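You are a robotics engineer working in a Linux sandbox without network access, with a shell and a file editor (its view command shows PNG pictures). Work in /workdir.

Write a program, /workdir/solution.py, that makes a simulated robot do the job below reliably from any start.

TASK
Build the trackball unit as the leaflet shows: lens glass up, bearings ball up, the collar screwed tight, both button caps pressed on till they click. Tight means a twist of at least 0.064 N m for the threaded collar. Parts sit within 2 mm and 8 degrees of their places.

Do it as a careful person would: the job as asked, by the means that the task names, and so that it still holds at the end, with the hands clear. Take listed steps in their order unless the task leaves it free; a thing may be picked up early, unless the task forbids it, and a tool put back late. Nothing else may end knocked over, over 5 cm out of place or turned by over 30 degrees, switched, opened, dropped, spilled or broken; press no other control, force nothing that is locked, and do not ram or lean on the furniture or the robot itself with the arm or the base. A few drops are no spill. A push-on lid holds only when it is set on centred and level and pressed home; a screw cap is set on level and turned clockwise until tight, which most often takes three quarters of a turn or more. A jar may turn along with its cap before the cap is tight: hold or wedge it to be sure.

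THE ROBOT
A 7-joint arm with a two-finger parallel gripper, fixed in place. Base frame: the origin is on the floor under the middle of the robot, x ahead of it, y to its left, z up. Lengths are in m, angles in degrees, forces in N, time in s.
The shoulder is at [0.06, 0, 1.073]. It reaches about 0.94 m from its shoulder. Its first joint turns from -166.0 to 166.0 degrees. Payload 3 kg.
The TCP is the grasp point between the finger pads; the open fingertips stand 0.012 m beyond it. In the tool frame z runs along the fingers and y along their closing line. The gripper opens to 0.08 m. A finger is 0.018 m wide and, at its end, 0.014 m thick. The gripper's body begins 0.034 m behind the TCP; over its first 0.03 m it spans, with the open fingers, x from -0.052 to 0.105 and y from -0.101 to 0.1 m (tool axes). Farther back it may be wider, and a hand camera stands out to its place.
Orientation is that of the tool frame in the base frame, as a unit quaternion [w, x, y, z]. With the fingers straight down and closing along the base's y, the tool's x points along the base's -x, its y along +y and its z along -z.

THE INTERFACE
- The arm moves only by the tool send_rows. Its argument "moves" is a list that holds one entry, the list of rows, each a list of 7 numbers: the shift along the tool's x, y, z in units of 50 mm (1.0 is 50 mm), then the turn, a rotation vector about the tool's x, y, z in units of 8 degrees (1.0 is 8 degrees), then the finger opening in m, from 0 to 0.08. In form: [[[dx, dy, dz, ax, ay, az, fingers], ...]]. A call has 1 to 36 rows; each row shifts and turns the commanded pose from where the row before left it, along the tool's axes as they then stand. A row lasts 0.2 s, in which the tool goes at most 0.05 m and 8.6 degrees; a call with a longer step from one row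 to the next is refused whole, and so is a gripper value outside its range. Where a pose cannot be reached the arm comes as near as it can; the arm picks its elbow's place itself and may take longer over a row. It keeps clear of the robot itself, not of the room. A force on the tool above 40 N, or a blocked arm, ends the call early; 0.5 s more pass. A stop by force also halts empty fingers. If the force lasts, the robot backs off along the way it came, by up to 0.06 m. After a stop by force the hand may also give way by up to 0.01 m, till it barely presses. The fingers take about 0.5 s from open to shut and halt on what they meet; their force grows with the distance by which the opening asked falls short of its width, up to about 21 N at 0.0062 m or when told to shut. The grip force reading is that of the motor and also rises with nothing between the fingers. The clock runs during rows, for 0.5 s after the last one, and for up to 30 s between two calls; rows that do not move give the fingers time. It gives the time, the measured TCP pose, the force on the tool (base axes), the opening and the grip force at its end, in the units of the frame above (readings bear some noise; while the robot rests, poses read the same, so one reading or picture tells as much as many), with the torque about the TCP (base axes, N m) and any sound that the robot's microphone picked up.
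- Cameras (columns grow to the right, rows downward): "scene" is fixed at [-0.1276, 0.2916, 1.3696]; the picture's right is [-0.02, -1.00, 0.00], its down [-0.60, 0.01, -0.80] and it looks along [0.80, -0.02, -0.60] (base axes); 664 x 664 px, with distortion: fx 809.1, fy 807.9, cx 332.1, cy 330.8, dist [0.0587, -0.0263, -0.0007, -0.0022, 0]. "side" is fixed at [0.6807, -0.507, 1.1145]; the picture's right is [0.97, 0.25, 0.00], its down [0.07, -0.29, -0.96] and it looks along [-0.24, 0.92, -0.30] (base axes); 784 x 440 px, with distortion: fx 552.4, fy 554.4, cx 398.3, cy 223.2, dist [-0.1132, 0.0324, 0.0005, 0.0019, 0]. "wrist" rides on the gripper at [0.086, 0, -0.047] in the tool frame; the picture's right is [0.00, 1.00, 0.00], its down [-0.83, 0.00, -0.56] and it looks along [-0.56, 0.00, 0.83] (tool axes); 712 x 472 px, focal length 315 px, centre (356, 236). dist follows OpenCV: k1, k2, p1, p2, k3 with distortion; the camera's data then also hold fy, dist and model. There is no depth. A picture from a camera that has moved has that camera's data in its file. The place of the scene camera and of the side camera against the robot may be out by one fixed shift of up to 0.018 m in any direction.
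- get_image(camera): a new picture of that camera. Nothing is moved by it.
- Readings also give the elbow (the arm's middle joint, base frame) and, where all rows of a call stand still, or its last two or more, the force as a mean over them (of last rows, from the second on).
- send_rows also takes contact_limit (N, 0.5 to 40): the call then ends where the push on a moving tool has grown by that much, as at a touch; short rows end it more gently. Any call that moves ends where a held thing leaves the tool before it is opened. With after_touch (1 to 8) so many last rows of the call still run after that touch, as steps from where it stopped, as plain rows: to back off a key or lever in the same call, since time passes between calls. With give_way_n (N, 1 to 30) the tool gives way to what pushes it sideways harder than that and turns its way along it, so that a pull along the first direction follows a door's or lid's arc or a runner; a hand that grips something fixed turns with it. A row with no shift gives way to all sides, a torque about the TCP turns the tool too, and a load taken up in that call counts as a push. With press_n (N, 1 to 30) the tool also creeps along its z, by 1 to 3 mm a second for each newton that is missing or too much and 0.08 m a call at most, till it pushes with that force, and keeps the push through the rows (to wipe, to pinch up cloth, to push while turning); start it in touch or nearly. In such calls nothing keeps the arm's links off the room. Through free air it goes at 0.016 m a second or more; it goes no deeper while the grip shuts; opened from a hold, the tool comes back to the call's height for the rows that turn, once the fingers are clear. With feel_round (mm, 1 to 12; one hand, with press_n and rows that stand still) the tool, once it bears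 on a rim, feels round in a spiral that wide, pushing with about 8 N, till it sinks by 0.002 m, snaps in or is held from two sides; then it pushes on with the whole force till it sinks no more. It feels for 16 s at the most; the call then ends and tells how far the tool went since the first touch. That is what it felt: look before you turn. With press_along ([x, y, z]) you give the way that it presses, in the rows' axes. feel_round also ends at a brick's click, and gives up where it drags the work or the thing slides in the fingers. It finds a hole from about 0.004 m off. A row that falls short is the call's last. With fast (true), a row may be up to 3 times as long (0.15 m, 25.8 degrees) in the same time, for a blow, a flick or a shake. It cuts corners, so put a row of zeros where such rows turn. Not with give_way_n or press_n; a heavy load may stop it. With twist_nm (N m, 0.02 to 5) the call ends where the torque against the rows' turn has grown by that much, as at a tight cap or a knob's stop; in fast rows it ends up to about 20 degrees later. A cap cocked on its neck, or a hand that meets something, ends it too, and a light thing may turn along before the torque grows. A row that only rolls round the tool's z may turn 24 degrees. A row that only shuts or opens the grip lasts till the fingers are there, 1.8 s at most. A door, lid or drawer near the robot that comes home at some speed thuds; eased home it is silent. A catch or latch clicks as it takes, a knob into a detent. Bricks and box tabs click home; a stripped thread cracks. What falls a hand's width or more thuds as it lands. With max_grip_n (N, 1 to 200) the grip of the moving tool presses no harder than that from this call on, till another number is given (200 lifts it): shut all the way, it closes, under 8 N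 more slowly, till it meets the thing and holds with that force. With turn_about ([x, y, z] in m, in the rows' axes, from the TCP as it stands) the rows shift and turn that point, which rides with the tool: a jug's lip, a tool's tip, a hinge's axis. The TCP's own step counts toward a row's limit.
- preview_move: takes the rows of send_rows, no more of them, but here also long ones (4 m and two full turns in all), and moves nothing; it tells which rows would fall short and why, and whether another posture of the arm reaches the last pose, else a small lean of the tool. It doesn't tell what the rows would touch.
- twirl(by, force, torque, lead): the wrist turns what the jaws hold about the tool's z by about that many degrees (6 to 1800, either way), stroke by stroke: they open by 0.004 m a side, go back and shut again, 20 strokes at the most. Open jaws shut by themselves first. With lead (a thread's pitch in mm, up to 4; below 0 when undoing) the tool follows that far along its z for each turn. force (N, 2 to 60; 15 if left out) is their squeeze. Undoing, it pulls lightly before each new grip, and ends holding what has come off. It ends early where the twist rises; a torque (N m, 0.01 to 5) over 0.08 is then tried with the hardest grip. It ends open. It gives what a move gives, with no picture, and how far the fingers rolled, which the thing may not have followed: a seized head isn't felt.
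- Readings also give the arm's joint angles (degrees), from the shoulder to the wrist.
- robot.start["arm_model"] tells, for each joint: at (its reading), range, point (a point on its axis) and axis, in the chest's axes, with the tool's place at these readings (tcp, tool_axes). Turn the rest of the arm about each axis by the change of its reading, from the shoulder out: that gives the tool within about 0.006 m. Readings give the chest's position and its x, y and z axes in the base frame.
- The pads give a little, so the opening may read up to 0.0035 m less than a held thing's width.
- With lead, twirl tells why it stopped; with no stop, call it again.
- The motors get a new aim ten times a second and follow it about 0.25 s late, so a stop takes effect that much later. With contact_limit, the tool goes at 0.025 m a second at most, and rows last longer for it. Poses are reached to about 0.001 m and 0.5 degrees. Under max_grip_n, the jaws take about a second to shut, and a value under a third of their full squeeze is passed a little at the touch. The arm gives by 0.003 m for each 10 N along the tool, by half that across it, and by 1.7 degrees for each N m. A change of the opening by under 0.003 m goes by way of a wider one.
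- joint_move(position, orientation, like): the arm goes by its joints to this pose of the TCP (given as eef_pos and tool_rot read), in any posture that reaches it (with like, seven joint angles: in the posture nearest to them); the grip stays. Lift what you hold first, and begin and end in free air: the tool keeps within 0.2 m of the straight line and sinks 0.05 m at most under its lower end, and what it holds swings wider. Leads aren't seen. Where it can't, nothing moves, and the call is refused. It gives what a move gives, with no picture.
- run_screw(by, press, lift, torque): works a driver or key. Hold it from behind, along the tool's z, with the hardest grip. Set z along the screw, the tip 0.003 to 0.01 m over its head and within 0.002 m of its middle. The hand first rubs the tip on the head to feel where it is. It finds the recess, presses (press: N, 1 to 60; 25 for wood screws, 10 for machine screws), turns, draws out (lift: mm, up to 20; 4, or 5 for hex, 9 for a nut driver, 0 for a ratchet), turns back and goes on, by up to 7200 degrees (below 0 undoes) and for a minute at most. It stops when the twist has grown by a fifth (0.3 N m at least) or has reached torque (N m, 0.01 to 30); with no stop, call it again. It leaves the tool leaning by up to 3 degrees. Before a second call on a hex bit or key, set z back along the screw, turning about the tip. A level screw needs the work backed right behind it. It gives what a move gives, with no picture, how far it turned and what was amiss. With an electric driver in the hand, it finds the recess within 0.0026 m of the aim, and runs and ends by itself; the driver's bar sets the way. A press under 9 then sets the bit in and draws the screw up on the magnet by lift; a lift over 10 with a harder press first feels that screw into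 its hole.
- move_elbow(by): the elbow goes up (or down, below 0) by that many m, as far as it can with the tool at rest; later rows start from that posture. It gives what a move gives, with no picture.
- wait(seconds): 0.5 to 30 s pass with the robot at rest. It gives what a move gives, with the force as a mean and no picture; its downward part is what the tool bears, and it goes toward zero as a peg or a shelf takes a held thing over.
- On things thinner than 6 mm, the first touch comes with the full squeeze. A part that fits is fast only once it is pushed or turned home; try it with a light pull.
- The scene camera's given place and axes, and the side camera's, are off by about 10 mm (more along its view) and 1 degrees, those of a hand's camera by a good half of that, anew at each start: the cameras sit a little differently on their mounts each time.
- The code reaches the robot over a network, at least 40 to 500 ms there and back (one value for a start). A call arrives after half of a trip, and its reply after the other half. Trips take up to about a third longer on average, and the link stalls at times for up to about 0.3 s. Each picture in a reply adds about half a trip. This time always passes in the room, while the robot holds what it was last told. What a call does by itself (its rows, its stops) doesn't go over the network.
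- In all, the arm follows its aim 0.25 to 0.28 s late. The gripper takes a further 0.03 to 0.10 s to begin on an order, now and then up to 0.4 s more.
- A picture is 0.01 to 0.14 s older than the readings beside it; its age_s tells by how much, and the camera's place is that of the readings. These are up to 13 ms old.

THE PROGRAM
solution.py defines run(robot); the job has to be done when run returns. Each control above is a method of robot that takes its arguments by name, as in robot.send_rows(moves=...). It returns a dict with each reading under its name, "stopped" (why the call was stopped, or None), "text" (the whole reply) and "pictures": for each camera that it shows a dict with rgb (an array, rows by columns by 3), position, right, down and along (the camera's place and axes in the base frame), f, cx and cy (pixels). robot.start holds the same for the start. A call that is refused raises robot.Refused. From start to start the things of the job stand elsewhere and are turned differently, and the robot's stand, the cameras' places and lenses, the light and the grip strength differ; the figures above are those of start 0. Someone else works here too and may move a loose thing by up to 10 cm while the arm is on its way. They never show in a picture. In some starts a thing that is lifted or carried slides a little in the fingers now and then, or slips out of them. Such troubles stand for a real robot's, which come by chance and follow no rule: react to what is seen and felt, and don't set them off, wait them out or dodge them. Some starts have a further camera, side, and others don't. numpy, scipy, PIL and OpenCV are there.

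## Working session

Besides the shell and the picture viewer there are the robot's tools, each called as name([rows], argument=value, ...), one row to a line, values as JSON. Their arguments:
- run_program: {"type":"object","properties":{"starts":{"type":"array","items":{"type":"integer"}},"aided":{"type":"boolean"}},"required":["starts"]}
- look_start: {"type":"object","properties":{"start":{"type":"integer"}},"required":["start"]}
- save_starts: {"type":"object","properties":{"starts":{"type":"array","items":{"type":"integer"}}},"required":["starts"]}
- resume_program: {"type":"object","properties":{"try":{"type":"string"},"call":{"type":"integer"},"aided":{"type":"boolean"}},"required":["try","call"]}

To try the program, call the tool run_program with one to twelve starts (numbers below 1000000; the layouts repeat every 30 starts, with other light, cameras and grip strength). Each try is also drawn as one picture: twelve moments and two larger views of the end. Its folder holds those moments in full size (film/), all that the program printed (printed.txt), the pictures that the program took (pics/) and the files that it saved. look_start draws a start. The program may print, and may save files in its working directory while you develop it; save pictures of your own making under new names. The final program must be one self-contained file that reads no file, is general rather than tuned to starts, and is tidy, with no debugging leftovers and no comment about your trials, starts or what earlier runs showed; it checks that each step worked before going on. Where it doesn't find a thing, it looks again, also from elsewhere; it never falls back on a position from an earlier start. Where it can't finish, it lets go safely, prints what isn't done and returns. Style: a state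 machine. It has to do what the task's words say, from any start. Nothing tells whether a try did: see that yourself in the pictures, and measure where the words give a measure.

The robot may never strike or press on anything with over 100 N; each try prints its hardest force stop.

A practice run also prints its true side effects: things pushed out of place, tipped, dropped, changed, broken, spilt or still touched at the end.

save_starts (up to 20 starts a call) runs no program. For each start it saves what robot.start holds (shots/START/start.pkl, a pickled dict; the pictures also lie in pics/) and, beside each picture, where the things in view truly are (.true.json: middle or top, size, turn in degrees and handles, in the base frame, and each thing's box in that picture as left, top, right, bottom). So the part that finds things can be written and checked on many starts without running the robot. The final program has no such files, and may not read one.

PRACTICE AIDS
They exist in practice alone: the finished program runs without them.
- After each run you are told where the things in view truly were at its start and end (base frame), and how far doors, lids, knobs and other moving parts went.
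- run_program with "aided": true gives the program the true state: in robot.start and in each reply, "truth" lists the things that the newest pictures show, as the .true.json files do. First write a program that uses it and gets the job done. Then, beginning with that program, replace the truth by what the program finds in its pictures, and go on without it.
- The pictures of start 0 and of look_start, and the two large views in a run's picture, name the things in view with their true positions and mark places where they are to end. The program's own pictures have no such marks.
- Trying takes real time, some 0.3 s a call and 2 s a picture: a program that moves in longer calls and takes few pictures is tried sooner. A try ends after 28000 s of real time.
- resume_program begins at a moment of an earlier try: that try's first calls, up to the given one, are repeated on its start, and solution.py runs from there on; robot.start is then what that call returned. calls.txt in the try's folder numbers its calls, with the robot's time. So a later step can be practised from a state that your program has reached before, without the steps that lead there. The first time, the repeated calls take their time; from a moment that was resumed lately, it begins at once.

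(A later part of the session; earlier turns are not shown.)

```bash
cd /workdir && cat src/00_head.py src/05_shapes.py src/10_arm.py
```

```text
"""Builds the trackball unit that the leaflet shows.

Lengths are in millimetres and angles in degrees; only class Arm and class View talk in metres.
"""
import itertools
from contextlib import suppress
from copy import copy
from dataclasses import dataclass, field, replace
from functools import cached_property, partial

import cv2
import numpy as np
from scipy import ndimage
from scipy.optimize import least_squares
from scipy.spatial import ConvexHull, KDTree
from scipy.spatial.transform import Rotation

UP = np.array([0.0, 0.0, 1.0])
SHOULDER = np.array([60.0, 0.0, 1073.0])
UPPER_ARM, FOREARM = 326.5, 392.5
NOMINAL_TABLE = 740.0


class Trouble(Exception):
    """A step did not work; the state machine looks again and decides what to do."""


# ---------------------------------------------------------------- geometry

def rot_z(angle):
    c, s = np.cos(np.radians(angle)), np.sin(np.radians(angle))
    return np.array([[c, -s, 0], [s, c, 0], [0, 0, 1]])


def rot_y(angle):
    c, s = np.cos(np.radians(angle)), np.sin(np.radians(angle))
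    return np.array([[c, 0, s], [0, 1, 0], [-s, 0, c]])


def polar(radius, angle, z=0.0):
    return rot_z(angle) @ [radius, 0, z]


def bearing_of(vector):
    return np.degrees(np.arctan2(vector[1], vector[0]))


def azimuth(point):
    return bearing_of(point - SHOULDER)


def around_robot(radius, angle, z):
    return SHOULDER * [1, 1, 0] + polar(radius, angle, z)


def wrap(angle, low=-180.0, period=360.0):
    return (angle - low) % period + low


def flat(vector):
    """Horizontal length."""
    return np.hypot(vector[..., 0], vector[..., 1])


@dataclass(frozen=True)
class Pose:
    """A tool pose: fingers down, turned by yaw, the camera's side lifted by pitch."""
    p: np.ndarray
    yaw: float
    pitch: float = 0.0

    @property
    def R(self):
        return rot_z(self.yaw) @ np.diag([-1.0, 1.0, -1.0]) @ rot_y(self.pitch)

    def shifted(self, by):
        return replace(self, p=self.p + by)

    def at_height(self, z):
        return replace(self, p=np.array([self.p[0], self.p[1], z]))

    def turned(self, angle, pivot):
        return Pose(pivot + rot_z(angle) @ (self.p - pivot), self.yaw + angle, self.pitch)

    def unwound(self):
        """The same pose with its yaw in the range that the last joint covers."""
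        ahead = azimuth(self.p)
        return replace(self, yaw=ahead + wrap(self.yaw - ahead, -135))

    def towards(self, other, share):
        return Pose(self.p + share * (other.p - self.p), self.yaw + share * (other.yaw - self.yaw),
                    self.pitch + share * (other.pitch - self.pitch))

    def steps_to(self, other, shift, turn):
        count = max(np.linalg.norm(other.p - self.p) / shift,
                    np.hypot(other.yaw - self.yaw, other.pitch - self.pitch) / turn, 1)
        count = int(np.ceil(count - 1e-6))
        return [self.towards(other, (i + 1) / count) for i in range(count)]

    def spare_reach(self):
        """How much farther the arm could stretch; negative where the pose is out of reach or may flip the wrist."""
        along = self.R[:, 2]
        flange = self.p - 207 * along - SHOULDER
        outward = flange - along * (flange @ along)
        wrist = flange - 88 * outward / np.linalg.norm(outward)
        span = np.linalg.norm(wrist)
        elbow_up = np.arccos(min(1, (FOREARM ** 2 + span ** 2 - UPPER_ARM ** 2) / (2 * FOREARM * span)))
        forearm_dip = np.degrees(np.arctan2(-wrist[2], flat(wrist)) + elbow_up) + 12
        bend = np.degrees(np.arctan2(-along[2], along @ polar(1, bearing_of(wrist)))) - forearm_dip
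        if not -108 <= self.yaw - azimuth(self.p) <= 198 or abs(self.pitch) > 13 and bend < 4:
            return -100.0
        return UPPER_ARM + FOREARM - span
# ---------------------------------------------------------------- shapes

def circle(radius, z, at=(0, 0), count=36):
    angles = np.arange(count) * 2 * np.pi / count
    return np.c_[at[0] + radius * np.cos(angles), at[1] + radius * np.sin(angles), np.full(count, z)]


def lathe(*profile, at=(0, 0)):
    """Points of a body of revolution with these (radius, z) rings."""
    return np.vstack([circle(radius, z, at) for radius, z in profile])


def sphere(radius, z):
    return lathe(*[(radius * np.cos(a), z + radius * np.sin(a)) for a in np.radians(np.arange(-85, 90, 10))])


def slab(half_x, half_y, corner, *profile):
    """Points of a rounded rectangle with these (inset, z) rings."""
    rings = []
    for inset, z in profile:
        arc = circle(corner - inset, z)
        rings.append(arc + np.sign(arc.round(6)) * [half_x - corner, half_y - corner, 0])
    return np.vstack(rings)


def box(x, y, z):
    return np.array(list(itertools.product(x, y, z)), float)


def finger_bodies(opening):
    """Convex pieces of the two fingers in the tool frame."""
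    inner = opening / 2
    tip = box((-9, 9), (inner - 1, inner + 14.5), (12, -8))
    shank = np.vstack([box((-9, 9), (inner + 3, inner + 16), (10,)),
                       box((-10.5, 10.5), (inner + 9, inner + 27), (-40,))])
    return [piece * [1, side, 1] for piece in (tip, shank) for side in (1, -1)]


# Edge contrasts: weights on red, green and blue by which the inside exceeds the outside.
BRIGHT = np.array([0.3, 0.6, 0.1])
DARK = -BRIGHT
WARM = np.array([1.0, 0.0, -1.0])
AMBER = np.array([0.4, 0.0, -1.0])
RED = np.array([0.3, -0.9, -0.1])
COLD = np.array([-0.7, -0.3, 0.0])


@dataclass(eq=False)
class Kind:
    """A sort of thing, with its origin in the middle of its underside."""
    name: str
    bodies: list            # convex pieces that it is made of
    outline: list           # (convex piece, contrast) pairs whose edges show: the body, then marks on top
    colour: object = None   # test on (level, redness, blueness)
    count: int = 1
    knob: tuple = None      # height and radius of a mirror ball on it, which shows no steady edge

    @cached_property
    def points(self):
        return np.vstack(self.bodies)

    @cached_property
    def skin(self):
        """Points all over its convex hull."""
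        corners = self.points[ConvexHull(self.points).simplices].transpose(1, 0, 2)
        points = np.vstack([a + share * (b - a) for share in np.arange(0, 1, 0.04)
                            for a, b in itertools.permutations(corners, 2)])
        return points[np.unique(np.round(points), axis=0, return_index=True)[1]]

    @cached_property
    def height(self):
        return self.points[:, 2].max()

    @cached_property
    def half(self):
        return self.points[:, :2].max(0)

    @cached_property
    def tipping(self):
        """The tilt beyond which it falls on its side."""
        return np.degrees(np.arctan2(self.half.min(), self.height / 2))

    @cached_property
    def prisms(self):
        """Its pieces as upright prisms with round corners: (middle, half size, corner radius)."""
        prisms = []
        for body in self.bodies:
            middle, half = (body.max(0) + body.min(0)) / 2, np.ptp(body, axis=0) / 2
            corner = (half[:2].sum() - abs(body - middle)[:, :2].sum(1).max()) / (2 - np.sqrt(2))
            prisms.append((middle, half, min(corner, *half[:2])))
        return prisms


def simple_kind(name, body, contrast, colour, marks=(), count=1):
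    return Kind(name, [body], [(body, contrast), *marks], colour, count)


def surroundings(level, stride):
    """The brightness that prevails round each pixel."""
    return cv2.resize(ndimage.median_filter(level[stride // 2::stride, stride // 2::stride], 13), level.shape[::-1])


def ivory(level, red, blue):
    bright = level > 1.15 * np.clip(surroundings(level, 12), 0.65, 1)
    return bright & (abs(blue + 0.06) < 0.045) & (abs(red - 0.04) < 0.04)


def glassy(level, red, blue):
    return (level > 0.22) & (blue - red > 0.12) & (red > -0.55) & (abs(blue - 0.1) < 0.15)


def black_or_glassy(level, red, blue):
    black = (level < np.clip(0.6 * surroundings(level, 7), 0.1, 0.36)) & (red > -0.55)
    return black | glassy(level, red, blue)


PINS = [polar(17.5, angle) for angle in (30, 150)]
POCKETS = [polar(13, angle) for angle in (90, 210, 330)]
SWITCHES = [polar(47, angle) for angle in (0, 180)]
PLATE_TOP, BOSS_TOP, PIN_TOP, TRAY_FLOOR, BOARD_STAND = 16.0, 24.0, 35.0, 4.0, 13.0

PLATE = slab(64, 38, 16, (6, 0), (0, 3.2), (0, 14), (1.5, PLATE_TOP))
HOUSINGS = [box((-3.83, 3.83), (-9.83, 9.83), (PLATE_TOP, 22.2)) + at for at in SWITCHES]
PLUNGERS = [box((-1.47, 1.47), (-6.97, -3.03), (22.5, 23.0)) + at for at in SWITCHES]
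BOSS = lathe((23, PLATE_TOP), (23, BOSS_TOP))
FOOT = Kind("foot", [PLATE, *HOUSINGS, BOSS, *[lathe((2, BOSS_TOP), (2, PIN_TOP), at=at) for at in PINS]],
            [(PLATE, DARK), *[(body, DARK) for body in HOUSINGS], *[(body, BRIGHT) for body in PLUNGERS]])
TRAY = Kind("tray", [slab(90, 75, 7, (0, 0), (0, 9.5))], [(slab(90, 75, 7, (0.4, 8.4)), BRIGHT)])
STAND = Kind("board stand", [lathe((16, 0), (16, BOARD_STAND - TRAY_FLOOR))], [])
LEAFLET_LEAN = np.tan(np.radians(30))
LEAFLET_FACE = np.array([[x, y, z] for x in (-210, 210) for y, z in ((2, 3.5), (150, 260))], float)
LEAFLET = Kind("leaflet", [np.vstack([LEAFLET_FACE, box((-210, 210), (-1, 196), (0,))])], [(LEAFLET_FACE, BRIGHT)])

BOARD = simple_kind("board", lathe((22, 0), (22, 1.6)), COLD,
                    lambda level, red, blue: (blue > 0.3) & (red < -0.1),
                    [(circle(3.3, 1.6, at), WARM) for at in PINS])
CARRIER = simple_kind("carrier", lathe((22, 0), (22, 14)), WARM,
                      lambda level, red, blue: (abs(blue + 0.2) < 0.1) & (abs(red - 0.09) < 0.08) & (level > 0.4),
                      [(circle(6.11, 14), DARK), *[(circle(5.11, 14, at), DARK) for at in POCKETS],
                       *[(circle(2.18, 14, at), DARK) for at in PINS]])
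LENS = simple_kind("lens", lathe((5.7, 0), (5.9, 1), (5.9, 13)), DARK, black_or_glassy, [(circle(4.27, 13), BRIGHT)])
BEARING = Kind("bearing", [np.vstack([lathe((5, 0), (5, 11.5)), sphere(3, 13)])],
               [(lathe((4.65, 0), (4.97, 0.4), (4.97, 10.6), (3.35, 12.05)), AMBER), (circle(2.86, 12.1), -WARM)],
               lambda level, red, blue: (blue < -0.27) & (abs(red - 0.18) < 0.17), count=3, knob=(13, 3.5))
BALL = Kind("ball", [sphere(17, 17)], [(sphere(16.7, 17), RED)], lambda level, red, blue: (red > 0.6) & (blue > -0.25))
COLLAR = simple_kind("collar", lathe((27, 0), (27.1, 30), (26.3, 36), (23.9, 44), (19.4, 52)), COLD,
                     lambda level, red, blue: (red < -0.45) & (blue < 0.27))
CAP_BODY = slab(9.85, 19.8, 4.1, (0, 0), (0, 10.5), (0.4, 11.4), (1.3, 11.85))
ORANGE_CAP = simple_kind("orange cap", CAP_BODY, AMBER, lambda level, red, blue: (red > 0.4) & (blue < -0.3))
WHITE_CAP = simple_kind("white cap", CAP_BODY, 4 * WARM + 0.3 * BRIGHT, ivory, [(slab(9.85, 19.8, 4.1, (0.3, 11.2)), BRIGHT)])
SOCKET = simple_kind("socket", box((-4, 4), (-10, 10), (0,)), DARK, None)   # in the underside of a cap
PARTS = (BOARD, COLLAR, BALL, CARRIER, ORANGE_CAP, WHITE_CAP, BEARING, LENS)
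CAPS, SMALL, KEYED = (ORANGE_CAP, WHITE_CAP), (LENS, BEARING), (BOARD, CARRIER, ORANGE_CAP, WHITE_CAP)


@dataclass(eq=False)
class Thing:
    kind: Kind
    p: np.ndarray
    R: np.ndarray = field(default_factory=lambda: np.eye(3))
    score: float = 0.0
    sunk: float = -np.inf   # level below which it is out of sight

    @property
    def yaw(self):
        return bearing_of(self.R[:, 0])

    @property
    def tilt(self):
        return np.degrees(np.arccos(np.clip(self.R[2, 2], -1, 1)))

    @property
    def middle(self):
        return self.at(UP * self.kind.height / 2)

    @property
    def bottom(self):
        return self.at(self.kind.points)[:, 2].min()

    @property
    def top(self):
        return self.at(self.kind.points)[:, 2].max()

    @property
    def bodies(self):
        return [self.at(body) for body in self.kind.bodies]

    def at(self, local):
        return local @ self.R.T + self.p

    def local(self, points):
        return (points - self.p) @ self.R

    def within(self, origin, axes):
        """This thing as seen from a frame."""
        return replace(self, p=(self.p - origin) @ axes, R=axes.T @ self.R)

    def carried(self, origin, axes):
        """The reverse of within."""
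        return replace(self, p=origin + axes @ self.p, R=axes @ self.R)

    def moved(self, shift=0.0, turn=np.eye(3)):
        """Shifted, and turned about its middle."""
        return replace(self, p=self.middle + shift + turn @ (self.p - self.middle), R=turn @ self.R)


def resting(kind, xy, floor, R):
    """A thing with its middle over xy that rests on this level."""
    thing = Thing(kind, np.zeros(3), R)
    return thing.moved(np.array([*(xy[:2] - thing.middle[:2]), floor - thing.bottom]))


def settled(thing, floor):
    """How a thing comes to rest when it is let go just over a level."""
    leaning = polar(1, bearing_of(thing.R[:, 2]) + 90)
    tilt = 90 if abs(thing.tilt - 90) < 90 - thing.kind.tipping else 180 * (thing.tilt > 90)
    turn = Rotation.from_rotvec(leaning * (tilt - thing.tilt), degrees=True)
    return resting(thing.kind, thing.middle, floor, turn.as_matrix() @ thing.R)


# ---------------------------------------------------------------- the arm

LIGHT_TOUCH = 1.4   # N


def tool_place(reply):
    return 1000 * np.array(reply["eef_pos"])


def tool_axes(reply):
    w, x, y, z = reply["tool_rot"]
    return Rotation.from_quat([x, y, z, w]).as_matrix()


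class Arm:
    """Sends rows and keeps track of the pose that the arm was last told to take."""

    def __init__(self, robot):
        self.robot = robot
        self.reply = robot.start
        self.opening = 80.0
        self.squeeze = 200
        self.clicked = False
        self.aim = self.measured()
        self.aim_axes = self.axes

    @property
    def p(self):
        return tool_place(self.reply)

    @property
    def axes(self):
        return tool_axes(self.reply)

    @property
    def width(self):
        return 1000 * self.reply["grip_width"]

    @property
    def force(self):
        return np.array(self.reply.get("mean force", self.reply["wrist_force"]))

    @property
    def twist(self):
        """The torque against a clockwise turn, in N m."""
        return self.reply["wrist_torque"][2]

    @property
    def twisted(self):
        """Whether the elbow or the wrist has drifted to where the arm loses reach."""
        angles = self.reply["joint angles"]
        return abs(angles[2]) > 48 or abs(angles[4]) > 105

    def measured(self):
        axes = self.axes
        yaw = bearing_of(axes[:, 1]) - 90
        return Pose(self.p, yaw, np.degrees(np.arctan2(axes[2, 0], -axes[2, 2]))).unwound()

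    def send(self, rows, **options):
        """Runs the rows; returns why they were stopped, or None."""
        for first in range(0, len(rows), 36):
            batch = [[float(value) for value in row] for row in rows[first:first + 36]]
            self.reply = self.robot.send_rows(moves=[batch], max_grip_n=self.squeeze, **options)
            self.clicked |= any(word in str(self.reply.get("heard")) for word in ("snap", "click"))
            if self.reply["stopped"]:
                return self.reply["stopped"]
            if "out of reach" in self.reply["text"]:
                return "a pose is out of reach"
        return None

    def move(self, *poses, shift=40, turn=8, rest=0, **options):
        """Goes through the poses in straight lines; returns why it was stopped, or None."""
        rows = []
        for goal in poses:
            for pose in self.aim.steps_to(goal, shift, turn):
                step = self.aim_axes.T @ (pose.p - self.aim.p) / 50
                twist = Rotation.from_matrix(self.aim_axes.T @ pose.R).as_rotvec(degrees=True) / 8
                rows.append([*step, *twist, self.opening / 1000])
                self.aim, self.aim_axes = pose, pose.R
        stopped = self.send(rows + [[0] * 6 + [self.opening / 1000]] * rest, **options)
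        if stopped:
            self.aim_here()
        return stopped

    def glide(self, *poses, **options):
        """A move that should meet nothing."""
        stopped = self.move(*poses, **options)
        if stopped:
            raise Trouble(stopped)

    def roll(self, angle, pace, **options):
        """Turns about the tool's own axis, clockwise as seen from above; returns why it was stopped, or None."""
        count = int(np.ceil(abs(angle) / pace))
        stopped = self.send([[0, 0, 0, 0, 0, angle / count / 8, self.opening / 1000]] * count, **options) if count else None
        self.aim_here()
        return stopped

    def untwist(self, pose):
        """Goes to a pose by the joints, with the elbow up and the wrist straight."""
        x, y, z, w = Rotation.from_matrix(pose.R).as_quat().tolist()
        self.reply = self.robot.joint_move(position=(pose.p / 1000).tolist(), orientation=[w, x, y, z],
                                           like=[float(azimuth(pose.p)), 5, 0, 130, 0, 45, 0])
        self.aim_here()

    def aim_here(self):
        self.aim, self.aim_axes = self.measured(), self.axes

    def settle(self, goal, within):
        """Comes down onto a pose, and again with the miss allowed for, until it is hit closely or something is felt."""
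        self.glide(goal.shifted(4 * UP), rest=2)
        miss = 0.3 * (self.p - self.aim.p) * [1, 1, 0]
        for _ in range(5):
            self.glide(goal.shifted(2.5 * UP - miss), goal.shifted(-miss), rest=2)
            if flat(self.p - goal.p) < within or self.force[2] > LIGHT_TOUCH:
                return
            miss += 0.7 * (self.p - goal.p)

    def lower(self, z, limit):
        """Goes straight down to z, or until it touches something; returns whether it touched."""
        drop = self.p[2] - z
        stages = [self.aim.shifted(UP * (left - drop)) for left in (4.5, 3, 1.5) if left < drop - 1]
        return bool(self.move(*stages, self.aim.shifted(-UP * drop), shift=2.5, contact_limit=limit))

    def rise_to(self, z):
        self.glide(self.aim.shifted(UP * max(0, z - self.p[2])), shift=8, rest=2)

    def grip(self, opening, squeeze=None):
        self.opening = float(np.clip(opening, 0, 80))
        self.squeeze = squeeze or self.squeeze
        self.send([[0] * 6 + [self.opening / 1000]])
```

```bash
cd /workdir && cat src/20_view.py src/25_fit.py
```

```text
# ---------------------------------------------------------------- the hand camera

CAMERA_PLACE = np.array([85.8, 0.0, -47.2])
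CAMERA_AXES = rot_y(-34.234) @ rot_z(90)
MOUNT_SPREAD = np.array([6, 6, 8, 0.7, 0.7, 0.7])


@dataclass
class Optics:
    """What all pictures of the hand camera share."""
    mount: np.ndarray = field(default_factory=lambda: np.zeros(6))  # error of its seat: shift, turn
    table_colour: np.ndarray = field(default_factory=lambda: np.full(3, 128.0))


class View:
    """A picture of the hand camera, with the readings of the resting arm."""

    def __init__(self, picture, reply, optics):
        self.rgb = np.ascontiguousarray(picture["rgb"])
        self.focal = picture["f"]
        self.centre = np.array([picture["cx"], picture["cy"]])
        self.given_place = 1000 * np.asarray(picture["position"], float)
        self.given_axes = Rotation.from_matrix(
            np.array([picture["right"], picture["down"], picture["along"]]).T).as_matrix()
        self.tcp, self.tool_axes = tool_place(reply), tool_axes(reply)
        self.opening = 1000 * reply["grip_width"]
        self.optics = optics
        self.masks = {}

    def in_tool_frame(self):
        """The same picture, for things that ride with the tool."""
        view = copy(self)
        view.given_place = (self.given_place - self.tcp) @ self.tool_axes
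        view.given_axes = self.tool_axes.T @ self.given_axes
        view.tcp, view.tool_axes = np.zeros(3), np.eye(3)
        return view

    @cached_property
    def tone(self):
        """The picture with the table's colour scaled to 1."""
        return (self.rgb / self.optics.table_colour).astype(np.float32)

    @cached_property
    def linear(self):
        return self.tone ** 2.2

    @cached_property
    def colours(self):
        """Brightness, and how much redder and bluer than the table each pixel is."""
        red, green, blue = cv2.split(cv2.GaussianBlur(self.tone, (0, 0), 0.7) + 0.02)
        return green, np.log(red / green), np.log(blue / green)

    def mask_of(self, kind):
        if kind not in self.masks:
            self.masks[kind] = kind.colour(*self.colours)
        return self.masks[kind]

    def camera(self, mount=None):
        mount = self.optics.mount if mount is None else mount
        turn = cv2.Rodrigues(np.radians(mount[3:]))[0]
        return self.given_place + self.given_axes @ mount[:3], self.given_axes @ turn

    def project(self, points, mount=None):
        place, axes = self.camera(mount)
        local = (points - place) @ axes
        return local[..., :2] / np.maximum(local[..., 2:], 1.0) * self.focal + self.centre

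    def rays(self, pixels, mount=None):
        place, axes = self.camera(mount)
        local = (np.asarray(pixels, float) - self.centre) / self.focal
        rays = np.concatenate([local, np.ones_like(local[..., :1])], -1) @ axes.T
        return place, rays / np.linalg.norm(rays, axis=-1, keepdims=True)

    def on_level(self, pixels, z):
        place, rays = self.rays(pixels)
        return place + rays * ((z - place[2]) / np.minimum(rays[..., 2:], -0.02))

    def cover(self, bodies, grow=0):
        """Mask of the pixels that these convex bodies cover."""
        mask = np.zeros(self.rgb.shape[:2], np.uint8)
        place, axes = self.camera()
        for points in bodies:
            points = points[(points - place) @ axes[:, 2] > 5]
            if len(points) > 2:
                hull = cv2.convexHull(np.clip(self.project(points), -4000, 4000).astype(np.float32))
                cv2.fillConvexPoly(mask, np.round(hull * 8).astype(np.int32), 1, shift=3)
        if grow:
            mask = cv2.dilate(mask, np.ones((2 * grow + 1, 2 * grow + 1), np.uint8))
        return mask > 0

    def open_pixels(self, bodies=()):
        """Mask of the pixels that neither the fingers nor these bodies (a list, or a function of the view) hide."""
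        fingers = [part @ self.tool_axes.T + self.tcp for part in finger_bodies(self.opening)]
        mask = ~self.cover([*fingers, *(bodies(self) if callable(bodies) else bodies)], grow=2)
        mask[:2] = mask[-2:] = mask[:, :2] = mask[:, -2:] = False
        return mask


def sample(image, pixels, smooth=cv2.INTER_LINEAR):
    """The image at these pixel positions; zero outside it."""
    grid = pixels.reshape(len(pixels), -1, 2).astype(np.float32)
    values = cv2.remap(image.astype(np.float32, copy=False), grid[..., 0], grid[..., 1], smooth)
    return values.reshape(pixels.shape[:-1] + image.shape[2:])


def matched_features(views):
    """Pixel pairs that show the same spot: (first view, second view, pixels, pixels)."""
    sift = cv2.SIFT_create(1500, contrastThreshold=0.02, enable_precise_upscale=True)
    found = []
    for view in views:
        grey = cv2.cvtColor(view.rgb, cv2.COLOR_RGB2GRAY)
        points, codes = sift.detectAndCompute(grey, None)
        found.append((np.array([point.pt for point in points]), codes))
    pairs = []
    for i, j in itertools.combinations(range(len(views)), 2):
        if min(len(found[i][0]), len(found[j][0])) < 2:
            continue
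        best = [(a.queryIdx, a.trainIdx) for a, b in cv2.BFMatcher().knnMatch(found[i][1], found[j][1], k=2)
                if a.distance < 0.75 * b.distance]
        if best:
            first, second = np.array(best).T
            pairs.append((views[i], views[j], found[i][0][first], found[j][0][second]))
    return pairs


def triangulate(pairs, mount):
    """The points where the paired rays meet, their miss in pixels, and which of them can be real."""
    points, misses, real = [], [], []
    for first, second, pixels_a, pixels_b in pairs:
        (from_a, a), (from_b, b) = first.rays(pixels_a, mount), second.rays(pixels_b, mount)
        normal = np.cross(a, b)
        square = np.maximum((normal ** 2).sum(1), 1e-9)
        along_a = (np.cross(from_b - from_a, b) * normal).sum(1) / square
        along_b = (np.cross(from_b - from_a, a) * normal).sum(1) / square
        points.append((from_a + a * along_a[:, None] + from_b + b * along_b[:, None]) / 2)
        gap = normal @ (from_b - from_a) / np.sqrt(square)
        misses.append(gap * first.focal / np.hypot(along_a, along_b))
        real.append((square > 0.01) & (np.minimum(along_a, along_b) > 140) & (np.maximum(along_a, along_b) < 900))
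    return np.vstack(points), np.concatenate(misses), np.concatenate(real)


def calibrate_on_features(views, mount):
    """Sets mount so that the views agree; returns the spots of the scene that they agree on."""
    pairs = matched_features(views)
    if not pairs:
        return np.zeros((0, 3))
    for tolerance in (25, 8, 3, 1.5):
        _, miss, real = triangulate(pairs, mount)
        used = real & (abs(miss) < tolerance)

        def residuals(trial):
            return np.r_[triangulate(pairs, trial)[1][used], 0.4 * trial / MOUNT_SPREAD]

        mount[:] = least_squares(residuals, mount, loss="cauchy", f_scale=tolerance / 4).x
    points, miss, real = triangulate(pairs, mount)
    return points[real & (abs(miss) < 1)]


# ---------------------------------------------------------------- fitting outlines to edges

def silhouette(view, body, spacing):
    """Points along the outline of a convex body, with their outward normals in the picture."""
    pixels = view.project(body)
    first = cv2.convexHull(pixels.astype(np.float32), returnPoints=False).ravel()
    second = np.roll(first, -1)
    sides = pixels[second] - pixels[first]
    lengths = np.maximum(np.linalg.norm(sides, axis=1), 1e-9)
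    ends = np.cumsum(lengths)
    count = int(np.clip(ends[-1] / spacing, 12, 160))
    marks = (np.arange(count) + 0.5) * ends[-1] / count
    side = np.searchsorted(ends, marks)
    back = ((ends[side] - marks) / lengths[side])[:, None]
    normals = np.c_[sides[:, 1], -sides[:, 0]] / lengths[:, None]
    normals *= np.sign((normals * (pixels[first] - pixels[first].mean(0))).sum(1))[:, None]
    return body[first[side]] * back + body[second[side]] * (1 - back), normals[side]


def nearest_edges(view, pixels, normals, contrast, reach):
    """How far along each normal the edge lies, and how clear it is (0 to 1)."""
    steps = np.arange(-reach - 1, reach + 1.01, 0.25)
    line = pixels[:, None] + steps[:, None] * normals[:, None]
    beside = 0.7 * normals[:, None, ::-1] * [1, -1]
    profile = sum(sample(view.linear, line + k * beside, cv2.INTER_CUBIC) for k in (-1, 0, 1)) / 3
    slope = -4 * ndimage.gaussian_filter1d((profile * contrast[:, None]).sum(2), 2.5, axis=1, order=1)
    clarity = slope / (ndimage.gaussian_filter1d(profile.mean(2), 4, axis=1) + 0.03)
    peaks = (slope >= np.roll(slope, 1, 1)) & (slope >= np.roll(slope, -1, 1))
    peaks[:, :3] = peaks[:, -3:] = False
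    merit = peaks * np.sqrt(np.maximum(clarity, 0) * np.maximum(slope, 0)) * np.exp(-0.8 * (steps / reach) ** 2)
    rows, best = np.arange(len(pixels)), np.clip(merit.argmax(1), 1, len(steps) - 2)
    before, peak, after = (slope[rows, best + k] for k in (-1, 0, 1))
    offsets = steps[best] + np.clip((before - after) / np.minimum(before - 2 * peak + after, -1e-9) / 8, -0.25, 0.25)
    return offsets, (merit[rows, best] > 0) * np.clip(clarity[rows, best] / 0.08 - 0.25, 0, 1)


def edge_evidence(view, thing, visible, reach):
    """Visible outline points of a thing: (points, normals, offsets of the edges, their clarity)."""
    eye = view.camera()[0]
    top_shows = (eye - thing.middle) @ thing.R[:, 2] > 10
    found = [(*silhouette(view, thing.at(body), 2.5), contrast)
             for body, contrast in thing.kind.outline[:None if top_shows else 1]]
    points, normals = (np.vstack([entry[k] for entry in found]) for k in (0, 1))
    contrast = np.vstack([np.tile(entry[2], (len(entry[0]), 1)) for entry in found])
    pixels = view.project(points)
    shown = (sample(visible, pixels) > 0.99) & (points[:, 2] > thing.sunk)
    if thing.kind.knob:
        to_knob = thing.at(UP * thing.kind.knob[0]) - points
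        to_eye = (eye - points) / np.linalg.norm(eye - points, axis=1, keepdims=True)
        shown &= ((to_knob * to_eye).sum(1) < 1) | (np.linalg.norm(np.cross(to_knob, to_eye), axis=1) > thing.kind.knob[1])
    if not shown.any():
        return np.zeros((0, 3)), np.zeros((0, 2)), np.zeros(0), np.zeros(0)
    return points[shown], normals[shown], *nearest_edges(view, pixels[shown], normals[shown], contrast[shown], reach)


def freedoms(shifts=(), turns=()):
    """Ways in which a thing may differ from its guess, each as long as it is likely to go."""
    return np.array([[*shift, 0, 0, 0] for shift in shifts] + [[0, 0, 0, *turn] for turn in turns], float)


ON_LEVEL = freedoms([(20, 0, 0), (0, 20, 0)], [(0, 0, 20)])
SLIGHTLY = freedoms([(3, 0, 0), (0, 3, 0)], [(0, 0, 3)])
UPRIGHT = freedoms(20 * np.eye(3), [(0, 0, 20)])
ANYHOW = freedoms(20 * np.eye(3), 20 * np.eye(3))


def displaced(thing, motion):
    return thing.moved(motion[:3], cv2.Rodrigues(np.radians(motion[3:]))[0])


def edge_equations(view, thing, visible, reach, ways, with_mount=False):
    """Linear equations that pull the outline onto its edges, with robust weights."""
    points, normals, offsets, clarity = edge_evidence(view, thing, visible, reach)
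    pixels = view.project(points)
    columns = [view.project(points + 1e-3 * (way[:3] + np.cross(np.radians(way[3:]), points - thing.middle)))
               for way in ways]
    if with_mount:
        columns += [view.project(points, view.optics.mount + 1e-3 * way) for way in np.diag(MOUNT_SPREAD)]
    slopes = np.array([((column - pixels) * normals).sum(1) * 1e3 for column in columns]).T
    return slopes, offsets, clarity


def robust_step(slopes, offsets, clarity, gone, scale):
    """Least-squares step that discounts stray edges; gone is how far the unknowns are from their guess."""
    step = np.zeros(len(gone))
    for width in (3 * scale, scale, scale, scale):
        weights = clarity / (1 + ((offsets - slopes @ step) / width) ** 2)
        step = np.linalg.solve((slopes.T * weights) @ slopes + np.eye(len(gone)), (slopes.T * weights) @ offsets - gone)
    return step


def fit(views, guess, ways=ON_LEVEL, reaches=(5, 3, 2, 2), hidden_by=()):
    """Moves a thing until its outline lies on the edges; its score is the share that then does."""
    if not views:
        return replace(guess, score=0.0)
    masks = [view.open_pixels(hidden_by) for view in views]
    thing, gone = guess, np.zeros(len(ways))
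    for reach in reaches:
        equations = [edge_equations(view, thing, mask, reach, ways) for view, mask in zip(views, masks)]
        gone = gone + robust_step(*map(np.concatenate, zip(*equations)), gone, max(0.3, reach / 6))
        thing = displaced(guess, gone @ ways)
    evidence = [edge_evidence(view, thing, mask, 2)[2:] for view, mask in zip(views, masks)]
    offsets, clarity = map(np.concatenate, zip(*evidence))
    return replace(thing, score=(clarity * np.exp(-(offsets / 0.9) ** 2)).sum() / max(len(offsets), 12))


def best_fit(views, guesses, **options):
    return max((fit(views, guess, **options) for guess in guesses), key=lambda thing: thing.score)


def calibrate_on_edges(views, things, hidden_by):
    """Refines the camera's seat together with these upright things; returns the things."""
    mount, things, size = views[0].optics.mount, list(things), len(UPRIGHT)
    for reach in (5, 4, 3, 2, 2, 2):
        equations = []
        for view, (k, thing) in itertools.product(views, enumerate(things)):
            mask = view.open_pixels(hidden_by(view, thing))
            slopes, offsets, clarity = edge_equations(view, thing, mask, reach, UPRIGHT, with_mount=True)
            wide = np.zeros((len(slopes), size * len(things) + 6))
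            wide[:, size * k:size * (k + 1)], wide[:, -6:] = slopes[:, :size], slopes[:, size:]
            equations.append((wide, offsets, clarity))
        gone = np.r_[np.zeros(size * len(things)), mount / MOUNT_SPREAD]
        step = robust_step(*map(np.concatenate, zip(*equations)), gone, max(0.3, reach / 6))
        things = [displaced(thing, way @ UPRIGHT) for thing, way in zip(things, step[:-6].reshape(-1, size))]
        mount += step[-6:] * MOUNT_SPREAD
    return things
```

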